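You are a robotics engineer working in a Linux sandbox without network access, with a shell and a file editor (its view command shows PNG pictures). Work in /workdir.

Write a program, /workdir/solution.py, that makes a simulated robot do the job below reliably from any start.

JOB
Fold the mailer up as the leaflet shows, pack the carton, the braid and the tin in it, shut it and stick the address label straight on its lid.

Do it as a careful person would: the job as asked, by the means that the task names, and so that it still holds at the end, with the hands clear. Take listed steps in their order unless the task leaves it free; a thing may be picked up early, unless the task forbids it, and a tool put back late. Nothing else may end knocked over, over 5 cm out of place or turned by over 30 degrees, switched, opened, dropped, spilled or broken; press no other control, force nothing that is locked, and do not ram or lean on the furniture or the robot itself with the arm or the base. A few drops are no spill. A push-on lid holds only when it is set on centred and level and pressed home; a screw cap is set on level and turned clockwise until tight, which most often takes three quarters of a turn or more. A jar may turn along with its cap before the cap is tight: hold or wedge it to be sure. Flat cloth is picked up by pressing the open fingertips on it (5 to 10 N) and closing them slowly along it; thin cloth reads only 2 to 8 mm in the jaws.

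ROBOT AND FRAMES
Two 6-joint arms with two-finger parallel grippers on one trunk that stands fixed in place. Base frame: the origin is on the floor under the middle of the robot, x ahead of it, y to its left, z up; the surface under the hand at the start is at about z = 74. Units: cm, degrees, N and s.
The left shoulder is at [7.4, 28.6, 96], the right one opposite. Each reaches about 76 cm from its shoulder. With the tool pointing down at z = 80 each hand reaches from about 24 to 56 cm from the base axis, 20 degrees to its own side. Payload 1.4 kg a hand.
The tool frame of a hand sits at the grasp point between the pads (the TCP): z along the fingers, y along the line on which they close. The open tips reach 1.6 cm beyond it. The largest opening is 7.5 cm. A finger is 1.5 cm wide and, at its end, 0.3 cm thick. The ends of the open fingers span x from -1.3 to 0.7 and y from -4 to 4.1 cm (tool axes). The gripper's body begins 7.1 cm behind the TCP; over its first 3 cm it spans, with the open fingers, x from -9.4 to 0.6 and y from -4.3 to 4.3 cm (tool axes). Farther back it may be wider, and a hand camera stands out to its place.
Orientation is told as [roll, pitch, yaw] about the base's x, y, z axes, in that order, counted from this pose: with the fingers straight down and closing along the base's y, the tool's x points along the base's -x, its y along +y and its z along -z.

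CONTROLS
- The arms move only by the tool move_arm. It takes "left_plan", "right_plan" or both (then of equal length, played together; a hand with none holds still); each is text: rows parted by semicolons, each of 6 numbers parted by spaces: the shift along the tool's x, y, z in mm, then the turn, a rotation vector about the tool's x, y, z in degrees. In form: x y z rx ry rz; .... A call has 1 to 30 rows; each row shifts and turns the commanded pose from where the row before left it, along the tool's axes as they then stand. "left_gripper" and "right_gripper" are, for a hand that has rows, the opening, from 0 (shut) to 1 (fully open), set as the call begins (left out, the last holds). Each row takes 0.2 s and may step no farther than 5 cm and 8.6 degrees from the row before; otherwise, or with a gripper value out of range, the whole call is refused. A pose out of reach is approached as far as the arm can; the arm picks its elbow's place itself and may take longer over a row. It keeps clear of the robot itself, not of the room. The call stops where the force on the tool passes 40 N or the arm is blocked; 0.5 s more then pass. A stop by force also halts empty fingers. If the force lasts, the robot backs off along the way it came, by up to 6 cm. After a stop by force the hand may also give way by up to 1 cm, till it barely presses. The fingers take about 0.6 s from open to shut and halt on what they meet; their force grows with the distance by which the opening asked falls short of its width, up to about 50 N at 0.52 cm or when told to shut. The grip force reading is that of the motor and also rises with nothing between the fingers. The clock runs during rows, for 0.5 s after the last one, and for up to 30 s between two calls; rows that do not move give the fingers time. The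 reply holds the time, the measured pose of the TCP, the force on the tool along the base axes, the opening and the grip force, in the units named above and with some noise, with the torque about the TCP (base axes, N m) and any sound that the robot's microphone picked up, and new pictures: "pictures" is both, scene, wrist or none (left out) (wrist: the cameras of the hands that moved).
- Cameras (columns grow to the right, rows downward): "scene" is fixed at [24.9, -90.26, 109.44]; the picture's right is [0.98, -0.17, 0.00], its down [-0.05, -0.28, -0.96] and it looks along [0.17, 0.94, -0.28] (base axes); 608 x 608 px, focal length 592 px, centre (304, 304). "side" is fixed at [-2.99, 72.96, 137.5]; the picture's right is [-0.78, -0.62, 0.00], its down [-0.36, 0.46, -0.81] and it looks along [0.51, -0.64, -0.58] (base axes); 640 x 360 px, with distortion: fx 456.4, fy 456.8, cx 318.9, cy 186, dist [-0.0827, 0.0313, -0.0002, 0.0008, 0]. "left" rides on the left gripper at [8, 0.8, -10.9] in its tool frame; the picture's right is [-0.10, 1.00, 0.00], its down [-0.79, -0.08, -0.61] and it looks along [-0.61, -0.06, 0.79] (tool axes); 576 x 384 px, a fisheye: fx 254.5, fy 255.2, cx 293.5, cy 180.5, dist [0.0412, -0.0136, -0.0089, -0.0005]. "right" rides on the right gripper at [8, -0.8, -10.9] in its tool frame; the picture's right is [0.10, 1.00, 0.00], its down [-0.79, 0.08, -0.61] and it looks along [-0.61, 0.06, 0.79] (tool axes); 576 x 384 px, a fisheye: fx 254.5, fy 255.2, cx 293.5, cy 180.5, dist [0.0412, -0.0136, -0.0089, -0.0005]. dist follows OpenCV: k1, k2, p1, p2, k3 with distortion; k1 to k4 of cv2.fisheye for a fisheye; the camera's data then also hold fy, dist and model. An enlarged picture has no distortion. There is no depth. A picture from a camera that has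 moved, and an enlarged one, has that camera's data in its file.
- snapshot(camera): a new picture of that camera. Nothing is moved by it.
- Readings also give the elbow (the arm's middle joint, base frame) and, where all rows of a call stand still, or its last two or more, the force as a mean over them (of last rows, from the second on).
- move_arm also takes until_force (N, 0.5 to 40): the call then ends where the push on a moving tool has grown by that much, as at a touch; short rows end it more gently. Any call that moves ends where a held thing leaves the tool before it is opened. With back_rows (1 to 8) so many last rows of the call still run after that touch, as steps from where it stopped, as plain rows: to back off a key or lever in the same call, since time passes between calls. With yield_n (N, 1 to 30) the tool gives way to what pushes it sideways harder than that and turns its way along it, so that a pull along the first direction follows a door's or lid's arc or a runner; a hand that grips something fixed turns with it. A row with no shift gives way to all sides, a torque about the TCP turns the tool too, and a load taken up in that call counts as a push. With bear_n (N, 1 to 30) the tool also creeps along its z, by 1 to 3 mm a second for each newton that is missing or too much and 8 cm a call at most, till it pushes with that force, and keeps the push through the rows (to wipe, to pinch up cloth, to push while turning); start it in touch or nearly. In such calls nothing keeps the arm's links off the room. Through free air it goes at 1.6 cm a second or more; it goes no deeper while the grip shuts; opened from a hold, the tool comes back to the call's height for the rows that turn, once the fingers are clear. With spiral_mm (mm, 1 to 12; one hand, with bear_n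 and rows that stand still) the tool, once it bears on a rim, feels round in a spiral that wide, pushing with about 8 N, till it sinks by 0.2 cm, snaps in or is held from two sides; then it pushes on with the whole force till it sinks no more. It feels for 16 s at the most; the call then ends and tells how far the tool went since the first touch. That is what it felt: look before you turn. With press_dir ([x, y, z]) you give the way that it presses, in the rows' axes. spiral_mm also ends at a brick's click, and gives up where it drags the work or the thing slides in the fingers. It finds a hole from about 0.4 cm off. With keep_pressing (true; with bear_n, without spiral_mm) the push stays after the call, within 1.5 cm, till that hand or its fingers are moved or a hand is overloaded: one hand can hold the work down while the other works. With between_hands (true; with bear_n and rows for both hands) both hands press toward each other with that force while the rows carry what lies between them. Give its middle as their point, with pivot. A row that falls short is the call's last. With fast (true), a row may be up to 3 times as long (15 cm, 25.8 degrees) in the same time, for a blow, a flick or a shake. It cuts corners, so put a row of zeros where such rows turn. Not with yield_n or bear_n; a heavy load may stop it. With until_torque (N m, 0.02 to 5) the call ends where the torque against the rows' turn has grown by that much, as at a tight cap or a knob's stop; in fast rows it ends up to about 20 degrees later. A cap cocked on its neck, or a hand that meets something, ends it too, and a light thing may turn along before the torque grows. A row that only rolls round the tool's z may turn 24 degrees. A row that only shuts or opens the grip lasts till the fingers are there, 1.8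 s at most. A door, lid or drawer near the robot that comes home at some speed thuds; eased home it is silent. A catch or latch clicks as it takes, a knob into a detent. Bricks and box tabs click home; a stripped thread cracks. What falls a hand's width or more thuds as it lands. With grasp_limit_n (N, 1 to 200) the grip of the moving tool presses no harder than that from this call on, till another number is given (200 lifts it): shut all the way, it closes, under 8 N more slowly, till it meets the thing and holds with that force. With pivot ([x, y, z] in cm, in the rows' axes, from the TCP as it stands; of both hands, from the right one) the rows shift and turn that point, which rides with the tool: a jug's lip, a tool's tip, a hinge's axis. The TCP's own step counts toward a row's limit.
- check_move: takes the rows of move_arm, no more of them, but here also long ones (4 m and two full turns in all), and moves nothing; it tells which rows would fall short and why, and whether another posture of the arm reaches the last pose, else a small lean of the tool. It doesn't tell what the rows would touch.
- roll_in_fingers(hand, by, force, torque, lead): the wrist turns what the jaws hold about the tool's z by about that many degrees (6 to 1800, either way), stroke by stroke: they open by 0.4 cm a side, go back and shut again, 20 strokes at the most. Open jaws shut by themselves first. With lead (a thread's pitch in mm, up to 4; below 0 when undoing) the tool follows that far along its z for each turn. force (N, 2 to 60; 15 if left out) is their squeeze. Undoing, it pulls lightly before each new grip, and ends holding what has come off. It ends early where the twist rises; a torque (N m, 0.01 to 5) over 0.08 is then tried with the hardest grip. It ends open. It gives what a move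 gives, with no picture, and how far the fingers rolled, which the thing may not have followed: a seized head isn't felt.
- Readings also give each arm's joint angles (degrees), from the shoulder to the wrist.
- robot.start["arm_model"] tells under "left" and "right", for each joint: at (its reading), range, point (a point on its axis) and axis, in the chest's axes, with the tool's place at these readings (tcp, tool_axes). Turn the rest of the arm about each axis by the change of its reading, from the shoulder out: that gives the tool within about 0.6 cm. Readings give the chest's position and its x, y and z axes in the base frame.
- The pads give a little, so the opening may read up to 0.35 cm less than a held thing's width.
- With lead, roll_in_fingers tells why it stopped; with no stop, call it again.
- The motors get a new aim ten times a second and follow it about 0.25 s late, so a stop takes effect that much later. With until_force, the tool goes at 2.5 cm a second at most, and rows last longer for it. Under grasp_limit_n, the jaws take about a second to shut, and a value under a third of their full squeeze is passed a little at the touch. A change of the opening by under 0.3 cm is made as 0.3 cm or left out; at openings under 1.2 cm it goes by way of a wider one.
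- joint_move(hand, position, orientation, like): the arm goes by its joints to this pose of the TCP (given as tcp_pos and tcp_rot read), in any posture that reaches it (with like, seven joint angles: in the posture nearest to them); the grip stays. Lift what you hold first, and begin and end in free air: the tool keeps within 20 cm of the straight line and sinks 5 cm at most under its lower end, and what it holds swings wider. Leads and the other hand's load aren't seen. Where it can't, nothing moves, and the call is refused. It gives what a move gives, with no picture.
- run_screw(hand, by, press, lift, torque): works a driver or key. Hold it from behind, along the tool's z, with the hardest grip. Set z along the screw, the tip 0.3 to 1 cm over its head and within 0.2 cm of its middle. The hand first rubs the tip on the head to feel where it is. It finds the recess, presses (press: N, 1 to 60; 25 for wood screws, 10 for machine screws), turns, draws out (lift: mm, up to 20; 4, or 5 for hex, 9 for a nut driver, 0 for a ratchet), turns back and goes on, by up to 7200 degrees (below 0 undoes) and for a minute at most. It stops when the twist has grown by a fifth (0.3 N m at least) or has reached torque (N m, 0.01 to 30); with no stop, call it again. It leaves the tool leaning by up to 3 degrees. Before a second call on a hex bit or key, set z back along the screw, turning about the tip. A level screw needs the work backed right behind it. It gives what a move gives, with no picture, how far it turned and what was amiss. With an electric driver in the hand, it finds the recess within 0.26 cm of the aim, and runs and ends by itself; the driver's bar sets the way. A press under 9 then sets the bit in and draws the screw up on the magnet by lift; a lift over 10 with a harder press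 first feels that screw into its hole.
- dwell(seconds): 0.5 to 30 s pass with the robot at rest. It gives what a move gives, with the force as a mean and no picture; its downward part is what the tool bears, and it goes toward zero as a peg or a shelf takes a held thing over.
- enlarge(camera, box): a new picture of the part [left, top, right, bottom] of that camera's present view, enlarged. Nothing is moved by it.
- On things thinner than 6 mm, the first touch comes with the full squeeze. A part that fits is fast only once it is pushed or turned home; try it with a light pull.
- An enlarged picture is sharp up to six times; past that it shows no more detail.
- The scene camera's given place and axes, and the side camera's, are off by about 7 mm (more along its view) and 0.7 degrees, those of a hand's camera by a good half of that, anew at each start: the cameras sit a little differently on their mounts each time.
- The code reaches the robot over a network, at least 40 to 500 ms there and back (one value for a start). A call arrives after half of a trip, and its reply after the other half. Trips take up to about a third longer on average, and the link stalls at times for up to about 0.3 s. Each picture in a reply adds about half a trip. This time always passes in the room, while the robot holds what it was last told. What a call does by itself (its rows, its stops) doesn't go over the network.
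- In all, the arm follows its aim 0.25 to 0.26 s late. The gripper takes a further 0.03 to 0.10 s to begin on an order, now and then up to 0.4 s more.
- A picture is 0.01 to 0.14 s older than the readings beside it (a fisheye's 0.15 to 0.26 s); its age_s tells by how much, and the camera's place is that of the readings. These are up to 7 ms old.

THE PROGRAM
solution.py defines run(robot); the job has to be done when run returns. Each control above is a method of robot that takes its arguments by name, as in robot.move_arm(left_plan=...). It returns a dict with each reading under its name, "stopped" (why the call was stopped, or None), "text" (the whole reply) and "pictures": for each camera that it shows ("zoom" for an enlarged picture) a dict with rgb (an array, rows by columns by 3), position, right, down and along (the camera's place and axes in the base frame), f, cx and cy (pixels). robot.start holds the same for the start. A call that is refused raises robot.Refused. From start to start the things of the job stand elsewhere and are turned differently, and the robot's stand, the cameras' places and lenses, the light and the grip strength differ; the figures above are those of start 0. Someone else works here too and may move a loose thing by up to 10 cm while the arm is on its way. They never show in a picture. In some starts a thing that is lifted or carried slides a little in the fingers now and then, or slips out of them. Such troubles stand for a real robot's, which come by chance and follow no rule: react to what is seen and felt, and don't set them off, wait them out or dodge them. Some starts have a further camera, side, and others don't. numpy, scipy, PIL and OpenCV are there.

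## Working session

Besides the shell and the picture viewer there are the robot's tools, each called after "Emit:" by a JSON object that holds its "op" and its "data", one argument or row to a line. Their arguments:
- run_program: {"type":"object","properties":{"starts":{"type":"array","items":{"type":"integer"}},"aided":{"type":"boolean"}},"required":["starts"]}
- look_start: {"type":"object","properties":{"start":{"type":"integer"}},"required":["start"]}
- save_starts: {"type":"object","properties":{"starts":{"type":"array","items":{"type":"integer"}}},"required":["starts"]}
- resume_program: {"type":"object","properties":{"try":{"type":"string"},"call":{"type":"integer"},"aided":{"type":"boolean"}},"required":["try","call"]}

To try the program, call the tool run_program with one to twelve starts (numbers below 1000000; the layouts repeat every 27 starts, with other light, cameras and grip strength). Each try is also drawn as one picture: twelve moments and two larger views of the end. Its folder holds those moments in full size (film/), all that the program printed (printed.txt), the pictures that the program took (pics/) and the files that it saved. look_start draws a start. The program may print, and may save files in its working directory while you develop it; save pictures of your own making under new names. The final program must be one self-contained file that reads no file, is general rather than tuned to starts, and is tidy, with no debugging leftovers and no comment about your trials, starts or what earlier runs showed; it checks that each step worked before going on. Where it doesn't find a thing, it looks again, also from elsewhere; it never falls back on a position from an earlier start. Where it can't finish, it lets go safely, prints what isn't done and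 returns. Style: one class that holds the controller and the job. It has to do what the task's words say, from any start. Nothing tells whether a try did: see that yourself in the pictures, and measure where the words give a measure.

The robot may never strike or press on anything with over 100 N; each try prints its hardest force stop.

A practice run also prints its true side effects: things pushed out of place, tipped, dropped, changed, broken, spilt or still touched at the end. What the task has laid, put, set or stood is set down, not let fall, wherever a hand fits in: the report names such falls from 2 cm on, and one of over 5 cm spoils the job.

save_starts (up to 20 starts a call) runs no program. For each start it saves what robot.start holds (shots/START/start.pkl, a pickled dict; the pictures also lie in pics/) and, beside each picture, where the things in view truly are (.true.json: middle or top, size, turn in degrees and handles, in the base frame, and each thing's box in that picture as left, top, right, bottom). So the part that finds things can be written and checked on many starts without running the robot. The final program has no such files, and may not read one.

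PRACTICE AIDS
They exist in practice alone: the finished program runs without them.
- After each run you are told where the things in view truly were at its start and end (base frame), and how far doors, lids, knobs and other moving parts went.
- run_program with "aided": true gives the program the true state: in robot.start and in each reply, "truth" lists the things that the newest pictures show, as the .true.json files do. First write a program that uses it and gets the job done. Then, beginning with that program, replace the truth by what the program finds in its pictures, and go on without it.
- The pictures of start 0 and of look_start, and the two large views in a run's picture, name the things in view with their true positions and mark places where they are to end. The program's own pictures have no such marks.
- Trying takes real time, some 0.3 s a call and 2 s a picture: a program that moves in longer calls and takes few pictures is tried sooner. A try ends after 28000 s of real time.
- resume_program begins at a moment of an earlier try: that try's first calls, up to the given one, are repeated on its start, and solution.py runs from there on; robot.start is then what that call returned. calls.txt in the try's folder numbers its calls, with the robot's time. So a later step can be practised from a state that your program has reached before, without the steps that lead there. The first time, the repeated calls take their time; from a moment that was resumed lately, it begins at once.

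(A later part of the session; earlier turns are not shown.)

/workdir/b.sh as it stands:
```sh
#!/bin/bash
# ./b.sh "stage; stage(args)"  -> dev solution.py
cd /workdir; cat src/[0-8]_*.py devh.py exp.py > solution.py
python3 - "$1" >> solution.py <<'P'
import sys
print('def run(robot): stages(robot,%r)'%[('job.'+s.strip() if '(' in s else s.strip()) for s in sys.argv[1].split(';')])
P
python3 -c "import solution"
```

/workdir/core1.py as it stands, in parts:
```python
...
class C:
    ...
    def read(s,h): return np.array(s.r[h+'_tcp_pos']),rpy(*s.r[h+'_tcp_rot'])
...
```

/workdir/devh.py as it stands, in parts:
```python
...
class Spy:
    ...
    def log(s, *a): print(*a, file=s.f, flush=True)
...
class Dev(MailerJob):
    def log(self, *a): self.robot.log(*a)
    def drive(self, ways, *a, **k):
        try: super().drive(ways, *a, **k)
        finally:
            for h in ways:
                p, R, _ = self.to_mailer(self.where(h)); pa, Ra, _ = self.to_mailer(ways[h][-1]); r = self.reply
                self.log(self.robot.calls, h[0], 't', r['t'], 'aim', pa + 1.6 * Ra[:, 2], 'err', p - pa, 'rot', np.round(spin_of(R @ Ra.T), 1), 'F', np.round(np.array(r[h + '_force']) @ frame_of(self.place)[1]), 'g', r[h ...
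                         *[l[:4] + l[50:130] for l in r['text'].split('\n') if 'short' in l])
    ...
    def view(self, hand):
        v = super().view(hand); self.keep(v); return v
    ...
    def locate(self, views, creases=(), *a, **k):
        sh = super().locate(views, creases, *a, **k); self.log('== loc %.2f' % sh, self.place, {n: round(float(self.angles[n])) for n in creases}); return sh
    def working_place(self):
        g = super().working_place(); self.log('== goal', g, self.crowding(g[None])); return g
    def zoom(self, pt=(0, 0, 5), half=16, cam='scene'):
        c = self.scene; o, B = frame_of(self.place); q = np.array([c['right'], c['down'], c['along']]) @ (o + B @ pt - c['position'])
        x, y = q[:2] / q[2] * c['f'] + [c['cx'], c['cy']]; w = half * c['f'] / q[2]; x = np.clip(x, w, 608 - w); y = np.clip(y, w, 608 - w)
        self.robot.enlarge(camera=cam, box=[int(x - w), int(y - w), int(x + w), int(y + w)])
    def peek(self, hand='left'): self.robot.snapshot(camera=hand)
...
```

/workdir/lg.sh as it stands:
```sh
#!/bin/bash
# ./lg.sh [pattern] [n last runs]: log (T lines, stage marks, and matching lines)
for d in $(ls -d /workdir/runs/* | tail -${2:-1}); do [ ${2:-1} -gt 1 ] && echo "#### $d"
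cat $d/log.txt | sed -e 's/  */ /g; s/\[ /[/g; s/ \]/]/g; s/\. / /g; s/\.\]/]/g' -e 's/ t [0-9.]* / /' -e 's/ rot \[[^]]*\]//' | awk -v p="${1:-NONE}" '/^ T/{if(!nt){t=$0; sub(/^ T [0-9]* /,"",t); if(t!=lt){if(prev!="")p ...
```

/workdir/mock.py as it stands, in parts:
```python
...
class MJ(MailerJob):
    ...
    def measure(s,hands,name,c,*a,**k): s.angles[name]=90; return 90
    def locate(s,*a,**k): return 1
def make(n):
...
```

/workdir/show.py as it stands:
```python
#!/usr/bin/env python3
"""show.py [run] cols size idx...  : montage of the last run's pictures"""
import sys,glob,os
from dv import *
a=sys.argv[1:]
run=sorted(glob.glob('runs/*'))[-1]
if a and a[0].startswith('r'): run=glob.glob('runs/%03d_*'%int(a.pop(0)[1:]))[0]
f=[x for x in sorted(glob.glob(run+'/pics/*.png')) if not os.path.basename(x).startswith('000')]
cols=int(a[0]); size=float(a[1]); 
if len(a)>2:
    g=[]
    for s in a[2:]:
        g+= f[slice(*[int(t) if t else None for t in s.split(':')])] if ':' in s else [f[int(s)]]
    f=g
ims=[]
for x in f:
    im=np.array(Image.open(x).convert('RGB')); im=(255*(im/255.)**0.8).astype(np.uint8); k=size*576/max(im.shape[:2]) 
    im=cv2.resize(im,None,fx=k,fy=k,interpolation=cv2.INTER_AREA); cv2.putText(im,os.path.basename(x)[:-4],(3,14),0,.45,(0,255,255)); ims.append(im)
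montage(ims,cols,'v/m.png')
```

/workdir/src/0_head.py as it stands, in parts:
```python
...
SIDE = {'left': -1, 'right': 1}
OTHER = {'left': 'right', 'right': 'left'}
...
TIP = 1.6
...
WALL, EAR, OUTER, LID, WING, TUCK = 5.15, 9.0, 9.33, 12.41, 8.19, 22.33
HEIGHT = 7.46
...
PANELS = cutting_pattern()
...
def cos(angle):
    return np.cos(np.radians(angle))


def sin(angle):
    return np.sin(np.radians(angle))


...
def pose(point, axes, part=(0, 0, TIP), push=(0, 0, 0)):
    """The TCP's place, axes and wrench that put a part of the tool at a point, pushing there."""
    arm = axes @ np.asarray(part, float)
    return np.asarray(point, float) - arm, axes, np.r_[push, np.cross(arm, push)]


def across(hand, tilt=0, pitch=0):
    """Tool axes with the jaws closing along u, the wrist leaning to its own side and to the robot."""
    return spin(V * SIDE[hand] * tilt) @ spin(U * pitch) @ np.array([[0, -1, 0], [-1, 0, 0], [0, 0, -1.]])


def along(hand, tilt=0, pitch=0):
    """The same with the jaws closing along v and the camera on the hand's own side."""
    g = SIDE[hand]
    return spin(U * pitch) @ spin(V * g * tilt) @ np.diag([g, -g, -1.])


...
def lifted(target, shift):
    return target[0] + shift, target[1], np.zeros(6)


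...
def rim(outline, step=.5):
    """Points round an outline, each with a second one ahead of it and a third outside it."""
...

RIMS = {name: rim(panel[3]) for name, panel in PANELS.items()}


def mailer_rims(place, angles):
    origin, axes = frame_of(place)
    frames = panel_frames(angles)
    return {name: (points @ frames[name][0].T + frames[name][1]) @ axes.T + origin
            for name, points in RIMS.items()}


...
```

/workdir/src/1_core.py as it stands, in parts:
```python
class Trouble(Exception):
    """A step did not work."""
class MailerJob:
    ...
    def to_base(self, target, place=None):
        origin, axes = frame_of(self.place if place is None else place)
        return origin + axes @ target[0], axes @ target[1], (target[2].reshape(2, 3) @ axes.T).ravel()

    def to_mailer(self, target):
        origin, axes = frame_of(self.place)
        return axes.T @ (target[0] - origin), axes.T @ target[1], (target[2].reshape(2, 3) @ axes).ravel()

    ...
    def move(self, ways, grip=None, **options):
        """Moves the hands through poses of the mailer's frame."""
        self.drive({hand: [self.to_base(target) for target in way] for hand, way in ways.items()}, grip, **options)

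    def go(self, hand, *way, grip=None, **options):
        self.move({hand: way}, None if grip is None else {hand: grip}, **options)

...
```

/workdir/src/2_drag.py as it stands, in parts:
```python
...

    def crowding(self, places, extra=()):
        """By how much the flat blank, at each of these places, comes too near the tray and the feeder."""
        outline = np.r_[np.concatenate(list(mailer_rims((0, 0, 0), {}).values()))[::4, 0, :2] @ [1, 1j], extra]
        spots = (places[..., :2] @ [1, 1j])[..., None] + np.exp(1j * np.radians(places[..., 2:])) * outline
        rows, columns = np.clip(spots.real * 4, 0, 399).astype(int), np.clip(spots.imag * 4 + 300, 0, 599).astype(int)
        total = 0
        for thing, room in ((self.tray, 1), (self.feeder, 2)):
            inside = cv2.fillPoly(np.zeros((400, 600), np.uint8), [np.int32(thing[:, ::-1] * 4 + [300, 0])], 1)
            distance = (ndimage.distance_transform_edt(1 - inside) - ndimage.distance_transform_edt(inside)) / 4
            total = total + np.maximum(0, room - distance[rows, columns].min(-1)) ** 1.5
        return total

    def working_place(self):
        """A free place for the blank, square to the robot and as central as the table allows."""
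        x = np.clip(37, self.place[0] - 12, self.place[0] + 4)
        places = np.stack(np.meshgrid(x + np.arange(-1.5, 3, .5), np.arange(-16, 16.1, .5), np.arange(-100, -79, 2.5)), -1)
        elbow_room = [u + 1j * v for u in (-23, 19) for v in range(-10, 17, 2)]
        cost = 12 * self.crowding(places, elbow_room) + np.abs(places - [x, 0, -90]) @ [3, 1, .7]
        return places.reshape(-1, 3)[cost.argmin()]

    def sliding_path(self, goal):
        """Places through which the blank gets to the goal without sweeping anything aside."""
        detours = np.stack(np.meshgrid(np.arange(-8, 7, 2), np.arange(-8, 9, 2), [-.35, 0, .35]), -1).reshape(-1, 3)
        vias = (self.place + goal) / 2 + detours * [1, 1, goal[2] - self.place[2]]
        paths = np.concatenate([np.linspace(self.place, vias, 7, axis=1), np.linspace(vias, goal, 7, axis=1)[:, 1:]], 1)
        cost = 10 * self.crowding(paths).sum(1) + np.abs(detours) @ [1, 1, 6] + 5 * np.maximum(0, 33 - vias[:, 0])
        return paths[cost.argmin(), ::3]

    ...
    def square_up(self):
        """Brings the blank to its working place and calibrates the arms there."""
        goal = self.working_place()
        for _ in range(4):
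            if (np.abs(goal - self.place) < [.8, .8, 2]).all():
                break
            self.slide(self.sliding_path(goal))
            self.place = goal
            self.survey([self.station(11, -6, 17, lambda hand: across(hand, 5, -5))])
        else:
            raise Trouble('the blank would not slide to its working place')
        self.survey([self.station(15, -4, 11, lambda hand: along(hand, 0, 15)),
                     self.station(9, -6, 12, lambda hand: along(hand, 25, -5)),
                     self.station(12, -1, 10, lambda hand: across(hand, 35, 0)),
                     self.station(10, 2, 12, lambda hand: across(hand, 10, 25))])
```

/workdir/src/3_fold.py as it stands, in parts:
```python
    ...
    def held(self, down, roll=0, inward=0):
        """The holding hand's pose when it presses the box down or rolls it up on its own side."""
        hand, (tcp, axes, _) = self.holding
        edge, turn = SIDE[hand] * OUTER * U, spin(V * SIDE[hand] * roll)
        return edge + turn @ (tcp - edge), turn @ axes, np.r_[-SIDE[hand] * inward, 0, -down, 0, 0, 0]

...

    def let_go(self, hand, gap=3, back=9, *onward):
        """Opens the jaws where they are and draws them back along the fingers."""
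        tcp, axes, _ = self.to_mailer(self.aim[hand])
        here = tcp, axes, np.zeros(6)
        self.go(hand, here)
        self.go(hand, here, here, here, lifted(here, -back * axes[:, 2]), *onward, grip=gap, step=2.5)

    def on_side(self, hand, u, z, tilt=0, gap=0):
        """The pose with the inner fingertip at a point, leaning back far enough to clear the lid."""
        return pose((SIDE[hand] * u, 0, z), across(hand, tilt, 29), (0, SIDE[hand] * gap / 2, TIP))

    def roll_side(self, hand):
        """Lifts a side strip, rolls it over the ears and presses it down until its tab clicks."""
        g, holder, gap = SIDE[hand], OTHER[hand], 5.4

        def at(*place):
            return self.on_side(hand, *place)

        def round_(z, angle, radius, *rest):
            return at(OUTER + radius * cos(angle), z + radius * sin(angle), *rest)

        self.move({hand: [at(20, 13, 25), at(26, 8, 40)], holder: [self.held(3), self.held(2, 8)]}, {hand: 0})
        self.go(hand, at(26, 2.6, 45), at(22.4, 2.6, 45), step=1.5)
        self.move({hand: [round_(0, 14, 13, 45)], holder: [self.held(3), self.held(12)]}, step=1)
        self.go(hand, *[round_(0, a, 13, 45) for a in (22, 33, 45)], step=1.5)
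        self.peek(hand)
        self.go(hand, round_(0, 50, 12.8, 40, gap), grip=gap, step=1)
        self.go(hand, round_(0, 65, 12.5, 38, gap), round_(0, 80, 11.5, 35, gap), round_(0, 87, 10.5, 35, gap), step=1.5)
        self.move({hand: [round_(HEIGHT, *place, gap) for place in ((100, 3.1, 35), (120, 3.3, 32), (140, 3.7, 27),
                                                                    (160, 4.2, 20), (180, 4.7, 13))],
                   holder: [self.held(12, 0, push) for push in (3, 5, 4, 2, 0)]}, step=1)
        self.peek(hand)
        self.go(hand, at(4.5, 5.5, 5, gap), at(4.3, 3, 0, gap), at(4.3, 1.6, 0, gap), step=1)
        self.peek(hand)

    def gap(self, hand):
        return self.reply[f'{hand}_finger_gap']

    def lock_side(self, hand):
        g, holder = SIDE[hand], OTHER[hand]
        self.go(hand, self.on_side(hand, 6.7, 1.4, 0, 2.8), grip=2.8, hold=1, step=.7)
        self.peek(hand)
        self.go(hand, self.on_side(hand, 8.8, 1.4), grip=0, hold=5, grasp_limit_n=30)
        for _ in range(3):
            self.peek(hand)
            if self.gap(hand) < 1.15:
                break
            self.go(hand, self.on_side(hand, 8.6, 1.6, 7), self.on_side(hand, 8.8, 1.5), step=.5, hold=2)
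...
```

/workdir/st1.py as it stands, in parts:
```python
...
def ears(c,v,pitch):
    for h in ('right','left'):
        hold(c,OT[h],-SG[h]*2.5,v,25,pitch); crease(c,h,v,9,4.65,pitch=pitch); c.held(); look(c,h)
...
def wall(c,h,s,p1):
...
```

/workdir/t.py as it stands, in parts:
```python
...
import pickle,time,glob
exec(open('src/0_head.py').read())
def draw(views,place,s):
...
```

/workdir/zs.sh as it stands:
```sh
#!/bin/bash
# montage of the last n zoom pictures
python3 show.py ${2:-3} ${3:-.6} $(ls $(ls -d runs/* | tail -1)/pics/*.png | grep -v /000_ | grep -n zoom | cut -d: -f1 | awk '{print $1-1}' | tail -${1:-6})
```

Emit:
{"op": "resume_program", "data": {
  "try": "054_start2",
  "call": 149,
  "aided": true
}}

```text
start 2: the program ran to its end; ended at 341 s after 11 calls; force stops 0; side effects: parcel left back ear is still touched; picture: runs/059_start2/film.png
truly, at the start (base frame, cm): mailer middle [39.3, 2.9, 74.1], turned -25.0 degrees; carton middle [33.9, -24.0, 75.2], turned -113.0 degrees; mailer inside top [39.5, 3.2, 74.3], turned -25.0 degrees; braid middle [41.3, -27.5, 75.2], turned -120.0 degrees; tin middle [48.8, -31.1, 75.2], turned -108.0 degrees; address label middle [38.7, 43.0, 81.5], turned -68.0 degrees; mailer left outer wall middle [27.6, 8.4, 74.1], turned to -0.0 degrees (shut 90.0, open 0.0); mailer left wall top middle [24.0, 10.2, 74.1], turned to 0.0 degrees (shut 90.0, open 0.0); mailer left inner wall middle [20.4, 11.8, 74.1], turned to 0.0 degrees (shut 90.0, open 0.0); mailer left front ear middle [25.4, -0.1, 74.1], turned to -0.0 degrees (shut 90.0, open 0.0); mailer left back ear middle [32.8, 15.5, 74.1], turned to 0.0 degrees (shut 90.0, open 0.0); mailer front wall middle [35.5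, -5.0, 74.1], turned to 0.0 degrees (shut 90.0, open 0.0); mailer back wall middle [43.1, 10.8, 74.1], turned to -0.0 degrees (shut 90.0, open 0.0); mailer left lid wing middle [36.9, 23.2, 74.1], turned to 0.0 degrees (shut 90.0, open 0.0); mailer lid middle [46.8, 18.6, 74.1], turned to -0.0 degrees (shut 90.0, open 0.0); order tray middle [41.3, -27.5, 74.6], turned -116.0 degrees
truly, at the end (base frame, cm): mailer middle [36.6, 10.3, 74.1], turned -87.0 degrees; carton middle [33.9, -24.0, 75.2], turned -113.0 degrees; braid middle [41.3, -27.5, 75.2], turned -120.0 degrees; tin middle [48.8, -31.1, 75.2], turned -108.0 degrees; address label middle [38.7, 43.0, 81.5], turned -68.0 degrees; mailer left back ear middle [39.2, 19.5, 77.8], turned to 88.2 degrees (shut 90.0, open 0.0); mailer right front ear middle [33.9, 1.1, 77.8], turned to 89.5 degrees (shut 90.0, open 0.0); mailer right outer wall middle [37.1, 1.0, 77.8], turned to 89.7 degrees (shut 90.0, open 0.0); mailer right inner wall middle [37.1, 1.7, 78.1], turned to 103.0 degrees (shut 90.0, open 0.0); mailer right wall top middle [37.1, 1.3, 81.5], turned to 76.3 degrees (shut 90.0, open 0.0); mailer right back ear middle [40.3, 1.5, 77.8], turned to 89.5 degrees (shut 90.0, open 0.0); mailer left front ear middle [32.9, 18.7, 77.8], turned to 100.2 degrees (shut 90.0, open 0.0); mailer left outer wall middle [35.9, 23.3, 74.2], turned to 0.4 degrees (shut 90.0, open 0.0); mailer left lid wing middle [42.1, 21.5, 86.3], turned to 0.1 degrees (shut 90.0, open 0.0); mailer left wall top middle [35.7, 27.3, 74.2], turned to 0.0 degrees (shut 90.0, open 0.0); mailer back wall middle [42.0, 10.6, 77.8], turned to 85.6 degrees (shut 90.0, open 0.0)
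truly, parts that move: mailer left outer wall turns from 90 (shut) to 0 (open) degrees: -0 at the start, -0 to 0.5 on the way, 0.4 at the end; mailer left wall top turns from 90 (shut) to 0 (open) degrees: 0 at the start, 0 to 0 on the way, 0 at the end; mailer left inner wall turns from 90 (shut) to 0 (open) degrees: 0 at the start, 0 to 0 on the way, 0 at the end; mailer left front ear turns from 90 (shut) to 0 (open) degrees: -0 at the start, -0 to 100.2 on the way, 100.2 at the end; mailer left back ear turns from 90 (shut) to 0 (open) degrees: 0 at the start, 0 to 89.6 on the way, 88.2 at the end; mailer front wall turns from 90 (shut) to 0 (open) degrees: 0 at the start, 0 to 86.6 on the way, 85.9 at the end; mailer back wall turns from 90 (shut) to 0 (open) degrees: -0 at the start, -0 to 85.6 on the way, 85.6 at the end; mailer left lid wing turns from 90 (shut) to 0 (open) degrees: 0 at the start, 0 to 0.1 on the way, 0.1 at the end
```

```bash
cd /workdir && ./lg.sh ' r aim'
```

```text
== x1 from call 149 real 0
150 r aim [8.1 0 1.5] err [-0.57 -0.38 0.13] F [-3 -1 4] g 2.81 3.4 
152 r aim [8.8 0 1.5] err [-0.19 -0.31 0.16] F [-5 1 3] g 0.84 57.8 
 T 153 fw=85.9 lbe=88.2 lfe=100.2 rbe=89.5 rfe=89.5 riw=109.5 row=89.9 rwt=70.6 [[36.6, 10.3, 74.1], -87.0, 0]
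154 r aim [8.8 0 1.5] err [-0.19 -0.31 0.16] F [-5 1 3] g 0.84 57.7 
156 r aim [8.8 0 1.1] err [-0.12 -0.32 0.36] F [2 -6 19] g 0.84 57.5 
 T 157 fw=85.9 lbe=88.2 lfe=100.2 rbe=89.5 rfe=89.5 riw=109.4 row=89.9 rwt=70.7 [[36.6, 10.3, 74.1], -87.0, 0]
158 r aim [8.8 0 1.5] err [-0.04 -0.04 -0.09] F [0 -1 0] g 2.03 0.1 
 T 159 bw=85.6 lbe=88.2 lfe=100.2 rbe=89.5 rfe=89.5 riw=103.4 row=89.7 rwt=75.8 [[36.6, 10.3, 74.1], -87.0, 0]
== end at call 160 real 41
```

```bash
cd /workdir
cat > exp.py <<'E'
def x1(self, hand='right'):
    g, holder = SIDE[hand], OTHER[hand]
    self.go(hand, self.on_side(hand, 6.7, 1.5, 0, 2.8), grip=2.8, hold=1, step=.7)
    self.go(hand, self.on_side(hand, 8.8, 1.5), grip=0, hold=5, grasp_limit_n=30)
    self.peek(hand)
    def palm(up, f=0): return pose((g * 8.9, -3.8, 7.8 + up), across(hand, 0, 38), (.6, 0, -7.1), -f * Z)
    self.go(hand, self.on_side(hand, 8.8, 1.5), grip=1.8, hold=2)
    self.peek(hand)
    self.go(hand, palm(.7), step=1)
    self.peek(hand)
    self.go(hand, palm(0), palm(0, 8), step=.4, hold=2)
    self.peek(hand)
    self.zoom((8, 0, 5), 8)
    self.go(hand, palm(0, 8), grip=0, hold=6)
    self.peek(hand)
    self.go(hand, palm(0, 8), grip=1.8, hold=3)
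    self.peek(hand)
    self.go(hand, palm(-.2, 12), hold=2, step=.3)
    self.peek(hand)
    self.zoom((8, 0, 5), 8)
Dev.x1 = x1
E
./b.sh "$(sed "s/lock_side('right')/x1/" stages.txt)"
```

```text
(no output)
```

Emit:
{"op": "resume_program", "data": {
  "try": "054_start2",
  "call": 149,
  "aided": true
}}

```text
start 2: the program ran to its end; ended at 349 s after 18 calls; force stops 0; side effects: parcel left back ear is still touched; parcel right side is still touched; picture: runs/060_start2/film.png
truly, at the start (base frame, cm): mailer middle [39.3, 2.9, 74.1], turned -25.0 degrees; carton middle [33.9, -24.0, 75.2], turned -113.0 degrees; mailer inside top [39.5, 3.2, 74.3], turned -25.0 degrees; braid middle [41.3, -27.5, 75.2], turned -120.0 degrees; tin middle [48.8, -31.1, 75.2], turned -108.0 degrees; address label middle [38.7, 43.0, 81.5], turned -68.0 degrees; mailer left outer wall middle [27.6, 8.4, 74.1], turned to -0.0 degrees (shut 90.0, open 0.0); mailer left wall top middle [24.0, 10.2, 74.1], turned to 0.0 degrees (shut 90.0, open 0.0); mailer left inner wall middle [20.4, 11.8, 74.1], turned to 0.0 degrees (shut 90.0, open 0.0); mailer left front ear middle [25.4, -0.1, 74.1], turned to -0.0 degrees (shut 90.0, open 0.0); mailer left back ear middle [32.8, 15.5, 74.1], turned to 0.0 degrees (shut 90.0, open 0.0); mailer front wall middle [35.5, -5.0, 74.1], turned to 0.0 degrees (shut 90.0, open 0.0); mailer back wall middle [43.1, 10.8, 74.1], turned to -0.0 degrees (shut 90.0, open 0.0); mailer left lid wing middle [36.9, 23.2, 74.1], turned to 0.0 degrees (shut 90.0, open 0.0); mailer lid middle [46.8, 18.6, 74.1], turned to -0.0 degrees (shut 90.0, open 0.0); order tray middle [41.3, -27.5, 74.6], turned -116.0 degrees
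truly, at the end (base frame, cm): mailer middle [37.1, 10.3, 74.1], turned -86.0 degrees; carton middle [33.9, -24.0, 75.2], turned -113.0 degrees; braid middle [41.3, -27.5, 75.2], turned -120.0 degrees; tin middle [48.8, -31.1, 75.2], turned -108.0 degrees; address label middle [38.7, 43.0, 81.5], turned -68.0 degrees; mailer left back ear middle [39.5, 19.6, 77.8], turned to 86.8 degrees (shut 90.0, open 0.0); mailer right outer wall middle [37.8, 1.0, 77.8], turned to 89.7 degrees (shut 90.0, open 0.0); mailer right inner wall middle [37.7, 1.7, 78.0], turned to 101.6 degrees (shut 90.0, open 0.0); mailer right front ear middle [34.6, 1.1, 77.8], turned to 89.4 degrees (shut 90.0, open 0.0); mailer right back ear middle [40.8, 1.5, 77.8], turned to 89.5 degrees (shut 90.0, open 0.0); mailer right wall top middle [37.8, 1.3, 81.5], turned to 77.7 degrees (shut 90.0, open 0.0); mailer left front ear middle [33.3, 18.6, 77.8], turned to 100.2 degrees (shut 90.0, open 0.0); mailer left outer wall middle [36.1, 23.3, 74.2], turned to 0.4 degrees (shut 90.0, open 0.0); mailer left lid wing middle [42.2, 21.6, 86.3], turned to 0.1 degrees (shut 90.0, open 0.0); mailer left wall top middle [35.9, 27.2, 74.2], turned to 0.0 degrees (shut 90.0, open 0.0); mailer back wall middle [42.5, 10.7, 77.8], turned to 86.3 degrees (shut 90.0, open 0.0)
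truly, parts that move: mailer left outer wall turns from 90 (shut) to 0 (open) degrees: -0 at the start, -0 to 0.5 on the way, 0.4 at the end; mailer left wall top turns from 90 (shut) to 0 (open) degrees: 0 at the start, 0 to 0 on the way, 0 at the end; mailer left inner wall turns from 90 (shut) to 0 (open) degrees: 0 at the start, 0 to 0 on the way, 0 at the end; mailer left front ear turns from 90 (shut) to 0 (open) degrees: -0 at the start, -0 to 100.2 on the way, 100.2 at the end; mailer left back ear turns from 90 (shut) to 0 (open) degrees: 0 at the start, 0 to 89.6 on the way, 86.8 at the end; mailer front wall turns from 90 (shut) to 0 (open) degrees: 0 at the start, 0 to 86.6 on the way, 85.9 at the end; mailer back wall turns from 90 (shut) to 0 (open) degrees: -0 at the start, -0 to 86.3 on the way, 86.3 at the end; mailer left lid wing turns from 90 (shut) to 0 (open) degrees: 0 at the start, 0 to 0.1 on the way, 0.1 at the end
```

```bash
cd /workdir && ./lg.sh ' r aim'; ./zs.sh 2 2 .8
```

```text
== x1 from call 149 real 0
150 r aim [8.1 0 1.5] err [-0.57 -0.38 0.13] F [-3 -1 4] g 2.81 3.4 
151 r aim [8.8 0 1.5] err [-0.37 -0.24 0.14] F [-3 1 4] g 0.9 25.0 
 T 152 fw=85.9 lbe=88.6 lfe=100.2 rbe=89.5 rfe=89.5 riw=109.9 row=89.9 rwt=70.2 [[36.8, 10.5, 74.1], -88.0, 0]
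153 r aim [8.8 0 1.5] err [-0.14 -0.07 0.12] F [-0 0 1] g 1.77 0.1 
 T 154 bw=86.3 lbe=88.6 lfe=100.2 rbe=89.5 rfe=89.5 riw=109.3 row=89.9 rwt=69.5 [[36.8, 10.5, 74.1], -88.0, 0]
155 r aim [8.9 2.03 2.01] err [-0.26 -0.22 -0.08] F [-3 1 -0] g 1.77 0.3 
 T 156 bw=86.3 fw=85.9 lbe=87.0 lfe=100.2 rbe=89.5 rfe=89.5 row=89.9 rwt=69.4 [[37.1, 10.3, 74.1], -86.0, 0]
157 r aim [8.9 2.03 1.31] err [-0.13 -0.05 0.11] F [1 -3 19] g 1.77 1.0 
 T 158 bw=86.3 fw=85.9 lbe=86.9 lfe=100.2 rbe=89.5 rfe=89.5 row=89.8 rwt=70.4 [[37.1, 10.3, 74.1], -86.0, 0]
 T 159 bw=86.3 lbe=86.9 lfe=100.2 rbe=89.5 rfe=89.5 riw=108.3 row=89.8 rwt=70.4 [[37.1, 10.3, 74.1], -86.0, 0]
160 r aim [8.9 2.03 1.31] err [-0.27 -0.04 0.03] F [1 -4 16] g 0.9 28.9 
 T 161 bw=86.3 lbe=86.9 lfe=100.2 rbe=89.5 rfe=89.5 riw=104.0 row=89.9 rwt=76.2 [[37.1, 10.3, 74.1], -86.0, 0]
162 r aim [8.9 2.03 1.31] err [-0.42 -0.09 -0.04] F [-1 -4 15] g 1.77 0.1 
 T 163 bw=86.3 lbe=86.8 lfe=100.2 rbe=89.4 rfe=89.4 riw=102.1 row=89.7 rwt=77.2 [[37.1, 10.3, 74.1], -86.0, 0]
164 r aim [8.9 2.03 1.11] err [-0.35 -0.15 0.03] F [2 -5 27] g 1.8 0.0 
 T 165 bw=86.3 lbe=86.8 lfe=100.2 rbe=89.5 rfe=89.4 riw=101.8 row=89.7 rwt=77.5 [[37.1, 10.3, 74.1], -86.0, 0]
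 T 166 bw=86.3 lbe=86.8 lfe=100.2 rbe=89.5 rfe=89.4 riw=101.7 row=89.7 rwt=77.6 [[37.1, 10.3, 74.1], -86.0, 0]
== end at call 167 real 64
```

View /workdir/v/m.png

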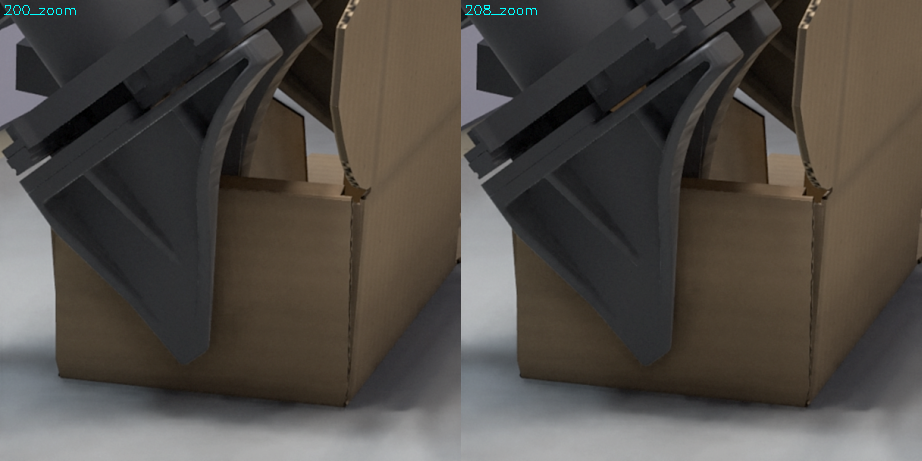

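```bash
cd /workdir
python3 - <<'E'
import re
s=open('src/3_fold.py').read()
i=s.index("    def on_side(self")
new='''    def on_side(self, hand, u, z, tilt=0, gap=0):
        """The pose with the inner fingertip at a point, leaning back far enough to clear the lid."""
        return pose((SIDE[hand] * u, .4, z), across(hand, tilt, 32), (0, SIDE[hand] * gap / 2, TIP))

    def round_side(self, hand, z, angle, radius, *rest):
        """The same, with the point given by its angle and radius from a crease of the outer wall."""
        return self.on_side(hand, OUTER + radius * cos(angle), z + radius * sin(angle), *rest)

    def roll_side(self, hand):
        """Gets under a side strip while the other hand tips the box, and stands it up against the ears."""
        holder, gap = OTHER[hand], 5.4

        def at(*place):
            return self.round_side(hand, *place)

        self.move({hand: [self.on_side(hand, 20, 13, 25), self.on_side(hand, 26, 8, 40)],
                   holder: [self.held(3), self.held(2, 8)]}, {hand: 0})
        self.go(hand, self.on_side(hand, 26, 2.6, 45), self.on_side(hand, 22.4, 2.6, 45), step=1.5)
        self.move({hand: [at(0, 14, 13, 45)], holder: [self.held(3), self.held(12)]}, step=1)
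        self.go(hand, *[at(0, a, 13, 45) for a in (22, 33, 45)], step=1.5)
        self.peek(hand)
        self.go(hand, at(0, 50, 12.8, 40, gap), grip=gap, step=1)
        self.go(hand, at(0, 65, 12.5, 38, gap), at(0, 80, 11.5, 35, gap), at(0, 87, 10.5, 35, gap), step=1.5)
        self.move({hand: [at(HEIGHT, *place, gap) for place in ((100, 3.1, 35), (120, 3.3, 32), (140, 3.7, 27))],
                   holder: [self.held(12, 0, push) for push in (3, 5, 4)]}, step=1)
        self.peek(hand)

    def gap(self, hand):
        return self.reply[f'{hand}_finger_gap']

    def seat_tab(self, hand):
        """Rolls the inner wall down between the open jaws and pinches it until its tab is in the slot."""
        gap = 5.4

        def palm(up, down=0):
            return pose((SIDE[hand] * 9, -4.4, HEIGHT + .35 + up), across(hand, 0, 41), (.6, 0, -7.1), -down * Z)

        self.move({hand: [self.round_side(hand, HEIGHT, *place, gap) for place in ((160, 4.2, 20), (180, 4.7, 13))],
                   OTHER[hand]: [self.held(12, 0, 2), self.held(12)]}, step=1)
        self.go(hand, *[self.on_side(hand, *place, gap) for place in ((4.5, 5.5, 5), (4.3, 3, 0), (4.3, 1.6, 0))], step=1)
        self.peek(hand)
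        self.go(hand, self.on_side(hand, 6.7, 1.5, 0, 2.8), grip=2.8, hold=1, step=.7)
        self.go(hand, self.on_side(hand, 8.8, 1.5), grip=0, hold=5, grasp_limit_n=30)
        self.peek(hand)
        if self.gap(hand) < 1.3:
            self.go(hand, self.on_side(hand, 8.9, 1.5), self.on_side(hand, 8.9, 1.5), palm(.5), grip=1.8, step=1)
            self.go(hand, palm(0), palm(0, 8), step=.4, hold=1)
            self.go(hand, palm(0, 8), grip=0, hold=6)
            self.peek(hand)
            self.go(hand, palm(0, 8), grip=2.4, hold=2)
        seated = self.gap(hand) < 2.5
        self.let_go(hand)
        return seated

    def lock_side(self, hand):
        """Presses the rolled side wall down until its tab clicks."""
        g, clicks = SIDE[hand], self.clicks

        def top(up, down=0):
            return pose((g * 8.8, 0, HEIGHT + .15 + up), along(hand, 0, 8), push=-down * Z)

        for _ in range(3):
            if self.seat_tab(hand):
                self.go(hand, top(4), top(.9), grip=0)
                for force in (10, 14, 18):
                    self.go(hand, top(0), top(0, force), step=.4, hold=2)
                    self.peek(hand)
                    if self.clicks > clicks:
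                        self.go(hand, top(0), top(4))
                        self.angles.update({f'{hand} {name}': 90 for name in ('outer', 'top', 'inner')})
                        return
                self.go(hand, top(0), top(6))
            self.go(hand, self.on_side(hand, 14, 14, 35, 5.4), self.on_side(hand, 14, 8.5, 35, 5.4), grip=5.4)
            self.go(hand, self.on_side(hand, 6, 9.3, 30, 5.4), step=1.5)
        raise Trouble(f'the {hand} side wall would not lock')

    def take_by_side(self, hand):
        """Pinches a finished side wall."""
        grip = self.on_side(hand, 9, 3)
        self.go(hand, lifted(grip, -8 * grip[1][:, 2]), grip=4)
        self.go(hand, grip, step=1.5)
        self.go(hand, grip, grip=0, hold=4, grasp_limit_n=200)
        self.holding = hand, grip

    def change_hands(self):
        """The right hand takes the box over and slides it to where the left strip has room."""
        self.take_by_side('right')
        self.let_go('left', 3, 9, pose((-13, -4, 16), across('left', 0, 15)))
        self.angles.update(back=88, front=88)
        self.locate([self.view('left')], ['lid'], (20, 12, 8, 4, 3))
        room = [u + 1j * v for u in range(-37, 13, 2) for v in range(-8, 7, 2)]
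        self.shift_box(self.free_place(room, 37.5, 0))
        self.locate([self.view('left')], ['lid'], (20, 12, 8, 4, 3))

    def shift_box(self, goal):
        """Slides the box over the table with the hand that holds it."""
        self.drive({self.holding[0]: [self.to_base(self.held(0), place) for place in np.linspace(self.place, goal, 5)]},
                   step=1.5, hold=2)
        self.place = np.array(goal, float)
'''
open('src/3_fold.py','w').write(s[:i]+new)
s=open('src/2_drag.py').read()
s=s.replace('''    def crowding(self, places, extra=()):
        """By how much the flat blank, at each of these places, comes too near the tray and the feeder."""
        outline = np.r_[np.concatenate(list(mailer_rims((0, 0, 0), {}).values()))[::4, 0, :2] @ [1, 1j], extra]
''','''    def crowding(self, places, outline):
        """By how much points (u + iv) of the mailer, at each of these places, come too near the tray and the feeder."""
''')
i=s.index("    def working_place"); j=s.index("    def sliding_path")
s=s[:i]+'''    def free_place(self, outline, x, y):
        """A place near (x, y), square to the robot, at which these points of the mailer have room."""
        places = np.stack(np.meshgrid(x + np.arange(-1.5, 3, .5), np.arange(-16, 16.1, .5), np.arange(-100, -79, 2.5)), -1)
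        cost = 12 * self.crowding(places, outline) + np.abs(places - [x, y, -90]) @ [3, 1, .7]
        return places.reshape(-1, 3)[cost.argmin()]

'''+s[j:]
s=s.replace("self.crowding(paths).sum(1)","self.crowding(paths, BLANK).sum(1)")
s=s.replace("        goal = self.working_place()\n","""        elbow_room = [u + 1j * v for u in (-23, 19) for v in range(-10, 17, 2)]
        goal = self.free_place(np.r_[BLANK, elbow_room], np.clip(37, self.place[0] - 12, self.place[0] + 4), 0)
""")
open('src/2_drag.py','w').write(s)
s=open('src/0_head.py').read()
s=s.replace("""RIMS = {name: rim(panel[3]) for name, panel in PANELS.items()}
""","""RIMS = {name: rim(panel[3]) for name, panel in PANELS.items()}
BLANK = np.concatenate(list(RIMS.values()))[::4, 0, :2] @ [1, 1j]
""")
open('src/0_head.py','w').write(s)
s=open('devh.py').read()
s=s.replace("""    def working_place(self):
        g = super().working_place(); self.log('== goal', g, self.crowding(g[None])); return g""","""    def free_place(self, o, *a):
        g = super().free_place(o, *a); self.log('== goal', g, self.crowding(g[None], o)); return g""")
open('devh.py','w').write(s)
E
: > exp.py
echo "look_around; square_up; crease_back_ear('right'); crease_back_ear('left'); stand_front_wall; crease_front_ear('left'); crease_front_ear('right'); raise_back_wall; roll_side('right'); lock_side('right'); change_hands; roll_side('left'); lock_side('left')" > stages.txt
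./b.sh "$(cat stages.txt)"
sed -i "s/    def locate(s,\*a,\*\*k): return 1/    def locate(s,*a,**k): return 1\n    def listen(s,r): s.reply=r; s.clicks+=1\n    def gap(s,h): return 1/" mock.py
export OMP_NUM_THREADS=1 OPENBLAS_NUM_THREADS=1; time python3 mock.py "-square_up; -raise_back_wall; roll_side('right'); lock_side('right'); change_hands; roll_side('left'); lock_side('left')" "[0,2,4,5,7,14,21,22]"
```

```text
0 [ 37.   3. -90.] [lock_side('right')] hands:1.0(motor-motor@1) beam:0.3(rcam@9) [change_hands] hands:0.9(motor-plate@0) beam:1.4(lcam@4) [lock_side('left')] hands:0.6(plate-motor@10) beam:0.8(lcam@9) t=136
2 [ 37.  10. -90.] [roll_side('right')] tray:1.1(rf2@1) [lock_side('right')] beam:0.2(rcam@9) hands:1.2(motor-motor@11) [lock_side('left')] hands:0.6(plate-motor@10) beam:0.8(lcam@9) t=136
4 [ 37.    0.  -92.5] [lock_side('right')] hands:0.9(motor-plate@12) beam:-0.2(rcam@9) [change_hands] hands:0.8(motor-plate@0) [lock_side('left')] hands:0.3(motor-motor@11) beam:-0.5(lcam@9) t=135
5 [ 37.   3. -90.] [lock_side('right')] hands:1.0(motor-motor@1) beam:0.3(rcam@9) [change_hands] hands:0.9(motor-plate@0) beam:1.4(lcam@4) [lock_side('left')] beam:0.7(lcam@9) hands:0.3(motor-motor@11) t=134
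7 [ 37.    1.5 -90. ] [roll_side('right')] tray:0.5(rf2@1) [lock_side('right')] hands:0.8(motor-plate@10) beam:0.3(rcam@9) [change_hands] hands:0.7(motor-plate@0) beam:1.4(lcam@4) [lock_side('left')] beam:0.7(lcam@9) hands:0.3(motor-motor@11) t=133
14 [ 38.5   1.  -90. ] [lock_side('right')] hands:0.9(motor-plate@10) [change_hands] hands:0.8(motor-plate@0) [lock_side('left')] hands:0.3(plate-motor@10) beam:0.8(lcam@9) t=137
21 [ 36.2   7.5 -90. ] [roll_side('right')] tray:0.5(rf2@1) [lock_side('right')] hands:1.1(motor-motor@1) beam:-0.6(rcam@9) [change_hands] beam:0.7(lcam@4) [lock_side('left')] hands:0.6(motor-motor@11) beam:0.8(lcam@9) t=134
22 [ 37.   -6.5 -90. ] [lock_side('right')] beam:0.4(rcam@9) hands:0.1(motor-plate@10) [change_hands] hands:-0.2(motor-plate@0) beam:1.3(lcam@4) [roll_side('left')] beam:0.5(lcam@1) [lock_side('left')] hands:0.0(motor-motor@11) beam:-1.0(lcam@9) t=135
real	0m9.211s
user	0m17.126s
sys	0m0.280s
```

```bash
cd /workdir && python3 - <<'E'
s=open('src/3_fold.py').read()
i=s.index("    def let_go("); j=s.index("    def on_side(")
s=s[:i]+'''    def let_go(self, hand, *onward, gap=3):
        """Opens the jaws where they are, lifts them off the wall that they held and goes on."""
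        here = lifted(self.to_mailer(self.aim[hand]), 0)
        self.go(hand, here)
        self.go(hand, here, here, here, lifted(here, (0, -1.5, 8.5)), *onward, grip=gap, step=2.5)

'''+s[j:]
s=s.replace("self.let_go('left', 3, 9, pose((-13, -4, 16), across('left', 0, 15)))","self.let_go('left', pose((-13, -3, 16), across('left', 0, 12)))")
s=s.replace("along(hand, 0, 8), push=-down * Z)","along(hand, 4, 8), push=-down * Z)")
s=s.replace("self.go(hand, top(0), top(4))\n","self.go(hand, top(0), top(3), lifted(top(5), 4 * g * U), pose((g * 13, -1, 13), across(hand, 0, 20)))\n")
s=s.replace("self.go(hand, top(4), top(.9), grip=0)","self.go(hand, lifted(top(4), 2 * g * U), top(2), top(.9), grip=0)")
s=s.replace("self.go(hand, lifted(grip, -8 * grip[1][:, 2]), grip=4)","self.go(hand, lifted(grip, (0, -1.5, 8)), grip=4)")
open('src/3_fold.py','w').write(s)
E
./b.sh "$(cat stages.txt)"; export OMP_NUM_THREADS=1 OPENBLAS_NUM_THREADS=1; python3 mock.py "-square_up; -raise_back_wall; -roll_side('right'); lock_side('right'); change_hands; roll_side('left'); lock_side('left')" "[0,2,4,7,21,22]"; grep -n "from call" runs/054_start2/log.txt runs/052_start2/log.txt
```

```text
0 [ 37.   3. -90.] [lock_side('right')] hands:1.0(motor-motor@1) [lock_side('left')] hands:0.6(motor-motor@1) t=140
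2 [ 37.  10. -90.] [lock_side('left')] hands:0.6(motor-motor@1) t=139
4 [ 37.    0.  -92.5] [lock_side('right')] hands:1.0(motor-motor@1) [lock_side('left')] hands:1.2(motor-motor@1) t=139
7 [ 37.    1.5 -90. ] [lock_side('right')] hands:1.2(motor-motor@1) [lock_side('left')] hands:1.4(motor-motor@11) t=137
21 [ 36.2   7.5 -90. ] [lock_side('right')] hands:1.1(motor-motor@1) [lock_side('left')] hands:1.0(motor-motor@1) t=138
22 [ 37.   -6.5 -90. ] [lock_side('right')] hands:1.1(motor-plate@10) [roll_side('left')] beam:0.5(lcam@1) [lock_side('left')] hands:1.1(motor-motor@11) t=139
runs/054_start2/log.txt:1:== job.roll_side('right') from call 137 real 0
runs/054_start2/log.txt:16:== job.lock_side('right') from call 149 real 48
runs/052_start2/log.txt:1:== job.crease_front_ear('left') from call 89 real 0
runs/052_start2/log.txt:16:== job.crease_front_ear('right') from call 102 real 57
runs/052_start2/log.txt:31:== raise_back_wall from call 115 real 112
runs/052_start2/log.txt:54:== job.roll_side('right') from call 137 real 188
```

Emit:
{"op": "resume_program", "data": {
  "try": "054_start2",
  "call": 137,
  "aided": true
}}

```text
start 2: the program ran to its end; ended at 430 s after 66 calls; force stops 0; side effects: parcel right side is still touched; parcel right inner is still touched; picture: runs/061_start2/film.png
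truly, at the start (base frame, cm): mailer middle [39.3, 2.9, 74.1], turned -25.0 degrees; carton middle [33.9, -24.0, 75.2], turned -113.0 degrees; mailer inside top [39.5, 3.2, 74.3], turned -25.0 degrees; braid middle [41.3, -27.5, 75.2], turned -120.0 degrees; tin middle [48.8, -31.1, 75.2], turned -108.0 degrees; address label middle [38.7, 43.0, 81.5], turned -68.0 degrees; mailer left outer wall middle [27.6, 8.4, 74.1], turned to -0.0 degrees (shut 90.0, open 0.0); mailer left wall top middle [24.0, 10.2, 74.1], turned to 0.0 degrees (shut 90.0, open 0.0); mailer left inner wall middle [20.4, 11.8, 74.1], turned to 0.0 degrees (shut 90.0, open 0.0); mailer left front ear middle [25.4, -0.1, 74.1], turned to -0.0 degrees (shut 90.0, open 0.0); mailer left back ear middle [32.8, 15.5, 74.1], turned to 0.0 degrees (shut 90.0, open 0.0); mailer front wall middle [35.5, -5.0, 74.1], turned to 0.0 degrees (shut 90.0, open 0.0); mailer back wall middle [43.1, 10.8, 74.1], turned to -0.0 degrees (shut 90.0, open 0.0); mailer left lid wing middle [36.9, 23.2, 74.1], turned to 0.0 degrees (shut 90.0, open 0.0); mailer lid middle [46.8, 18.6, 74.1], turned to -0.0 degrees (shut 90.0, open 0.0); order tray middle [41.3, -27.5, 74.6], turned -116.0 degrees
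truly, at the end (base frame, cm): mailer middle [39.7, -2.1, 74.1], turned -90.0 degrees; carton middle [33.9, -24.0, 75.2], turned -113.0 degrees; mailer inside top [40.1, -2.1, 74.3], turned -90.0 degrees; braid middle [41.3, -27.5, 75.2], turned -120.0 degrees; tin middle [48.8, -31.1, 75.2], turned -108.0 degrees; address label middle [38.7, 43.0, 81.5], turned -68.0 degrees; mailer right front ear middle [36.8, -11.1, 77.7], turned to 89.8 degrees (shut 90.0, open 0.0); mailer right inner wall middle [39.7, -10.8, 77.9], turned to 93.9 degrees (shut 90.0, open 0.0); mailer right outer wall middle [39.7, -11.5, 77.8], turned to 90.2 degrees (shut 90.0, open 0.0); mailer right wall top middle [39.7, -11.1, 81.5], turned to 86.6 degrees (shut 90.0, open 0.0); mailer right back ear middle [42.7, -11.1, 77.7], turned to 89.8 degrees (shut 90.0, open 0.0); mailer left wall top middle [39.8, 6.9, 81.5], turned to 85.1 degrees (shut 90.0, open 0.0); mailer left lid wing middle [45.2, 8.7, 86.3], turned to 0.1 degrees (shut 90.0, open 0.0); mailer front wall middle [34.5, -2.1, 77.8], turned to 88.8 degrees (shut 90.0, open 0.0); mailer right lid wing middle [45.2, -13.0, 86.3], turned to 0.1 degrees (shut 90.0, open 0.0); mailer left front ear middle [36.8, 6.9, 77.7], turned to 89.5 degrees (shut 90.0, open 0.0)
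truly, parts that move: mailer left outer wall turns from 90 (shut) to 0 (open) degrees: -0 at the start, -0 to 90.6 on the way, 89.6 at the end; mailer left wall top turns from 90 (shut) to 0 (open) degrees: 0 at the start, 0 to 98 on the way, 85.1 at the end; mailer left inner wall turns from 90 (shut) to 0 (open) degrees: 0 at the start, 0 to 110.7 on the way, 94.5 at the end; mailer left front ear turns from 90 (shut) to 0 (open) degrees: -0 at the start, -0 to 100.3 on the way, 89.5 at the end; mailer left back ear turns from 90 (shut) to 0 (open) degrees: 0 at the start, 0 to 95.5 on the way, 95.5 at the end; mailer front wall turns from 90 (shut) to 0 (open) degrees: 0 at the start, 0 to 90.8 on the way, 88.8 at the end; mailer back wall turns from 90 (shut) to 0 (open) degrees: -0 at the start, -0 to 86.5 on the way, 86.5 at the end; mailer left lid wing turns from 90 (shut) to 0 (open) degrees: 0 at the start, 0 to 0.1 on the way, 0.1 at the end
```

```bash
cd /workdir && ./lg.sh
```

```text
== job.roll_side('right') from call 137 real 0
141 r aim [18.52 0.4 9.19] err [0.14 -0.22 -0.24] F [0 0 -4] g 0.0 44.0 
 T 142 bw=85.8 fw=86.5 lbe=89.5 lfe=100.2 low=0.6 riw=8.8 row=34.7 rwt=9.5 [[36.7, 10.5, 74.2], -89.0, 0]
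145 l aim [-9 3.56 3.67] err [-0.13 0.1 -0.21] F [-1 1 9] g 0.2 58.0 
 T 146 lbe=89.8 lfe=100.2 rbe=97.6 rfe=99.7 riw=11.9 row=90.7 rwt=36.3 [[36.7, 10.5, 74.1], -89.0, 0]
== job.lock_side('right') from call 147 real 36
149 r aim [7 0.4 1.6] err [-0.42 0.19 0.34] F [-1 1 2] g 5.37 0.2 
 T 150 fw=86.5 lbe=89.3 lfe=100.2 rbe=94.2 rfe=94.3 riw=47.3 row=90.3 rwt=97.7 [[36.7, 10.5, 74.1], -89.0, 0]
153 r aim [8.8 0.4 1.5] err [-0.34 0.26 0.22] F [-3 1 2] g 0.9 36.7 
 T 154 bw=85.8 lbe=89.0 lfe=100.2 rbe=89.5 rfe=89.5 riw=109.4 row=89.9 rwt=70.7 [[36.6, 10.4, 74.1], -88.0, 0]
157 r aim [9 1.76 1.64] err [-0.29 -0.19 -0.17] F [-2 -3 12] g 0.9 31.8 
 T 158 bw=85.8 lbe=87.9 lfe=100.2 rbe=89.5 rfe=89.5 riw=105.2 row=89.8 rwt=75.0 [[36.7, 10.3, 74.1], -87.0, 0]
163 r aim [8.8 -0 7.61] err [0.31 -0.27 -0.34] F [-0 -1 18] g 0.0 12.1 click
 T 164 lbe=87.6 lfe=100.2 rbe=89.4 rfe=89.5 riw=94.1 row=89.6 rwt=85.3 [[36.7, 10.2, 74.1], -86.0, 0]
== change_hands from call 166 real 124
171 l aim [-13 -3 16] err [-0.09 -0.07 -0.17] F [-1 -3 -1] g 2.99 0.0 
 T 172 bw=86.3 fw=88.5 lfe=100.2 rbe=89.4 rfe=89.4 riw=94.7 row=89.7 rwt=85.7 [[36.9, 10.1, 74.3], -88.0, 1]
== loc 0.80 [37.56 10.64 -87.12] {'lid': -3}
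== goal [37.5 -1 -90] [0]
173 r aim [20.63 -0.7 3] err [0.08 0.24 0.05] F [-2 2 -0] g 0.87 58.0 
 T 174 bw=86.4 fw=88.5 lfe=100.2 rbe=89.4 rfe=89.4 riw=94.7 row=89.7 rwt=85.7 [[38.1, -1.6, 74.2], -90.0, 0]
== loc 0.87 [38.96 -1.1 -89.16] {'lid': -2}
== job.roll_side('left') from call 175 real 162
179 l aim [-18.52 0.4 9.19] err [-0.08 -0.38 -0.41] F [-2 -0 -3] g 0.0 44.5 
 T 180 fw=88.6 liw=8.9 low=34.2 lwt=9.6 rbe=89.8 rfe=89.8 riw=94.4 row=90.3 rwt=86.0 [[39.7, -2.2, 74.2], -90.0, 0]
183 r aim [9 0.4 3] err [0.15 -0.08 -0.19] F [3 3 15] g 0.87 57.7 
 T 184 lfe=100.2 liw=11.2 low=90.6 lwt=40.2 rbe=89.9 rfe=89.9 riw=94.3 row=90.3 rwt=86.1 [[39.7, -2.2, 74.1], -90.0, 0]
== job.lock_side('left') from call 185 real 199
187 l aim [-7 0.4 1.6] err [0.83 0.13 0.29] F [0 2 5] g 5.39 0.6 
 T 188 fw=88.2 lfe=92.7 liw=45.7 low=89.6 lwt=98.0 rbe=89.6 rfe=89.6 riw=94.2 row=90.1 rwt=86.3 [[39.7, -2.2, 74.1], -90.0, 0]
190 l aim [-8.8 0.4 1.5] err [0.58 0.32 0.13] F [5 3 5] g 0.9 36.9 
 T 191 fw=86.5 lfe=89.5 liw=109.8 low=89.9 lwt=70.3 rbe=89.6 rfe=89.6 riw=94.1 row=90.1 rwt=86.3 [[39.7, -2.2, 74.1], -90.0, 0]
194 l aim [-9 1.76 1.64] err [0.65 0.36 0.32] F [3 -2 24] g 0.96 33.8 
 T 195 fw=90.8 lfe=89.8 liw=110.7 low=90.2 lwt=69.3 rbe=89.6 rfe=89.6 riw=94.0 row=90.0 rwt=86.4 [[39.7, -2.2, 74.2], -90.0, 0]
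200 l aim [-8.8 0 7.61] err [-0.24 -0.51 -0.38] F [0 -0 22] g 0.0 44.3 click
 T 201 lfe=89.5 liw=94.5 low=89.6 lwt=84.9 rbe=89.7 rfe=89.7 riw=93.9 row=90.2 rwt=86.5 [[39.7, -2.1, 74.1], -90.0, 0]
== end at call 203 real 279
```

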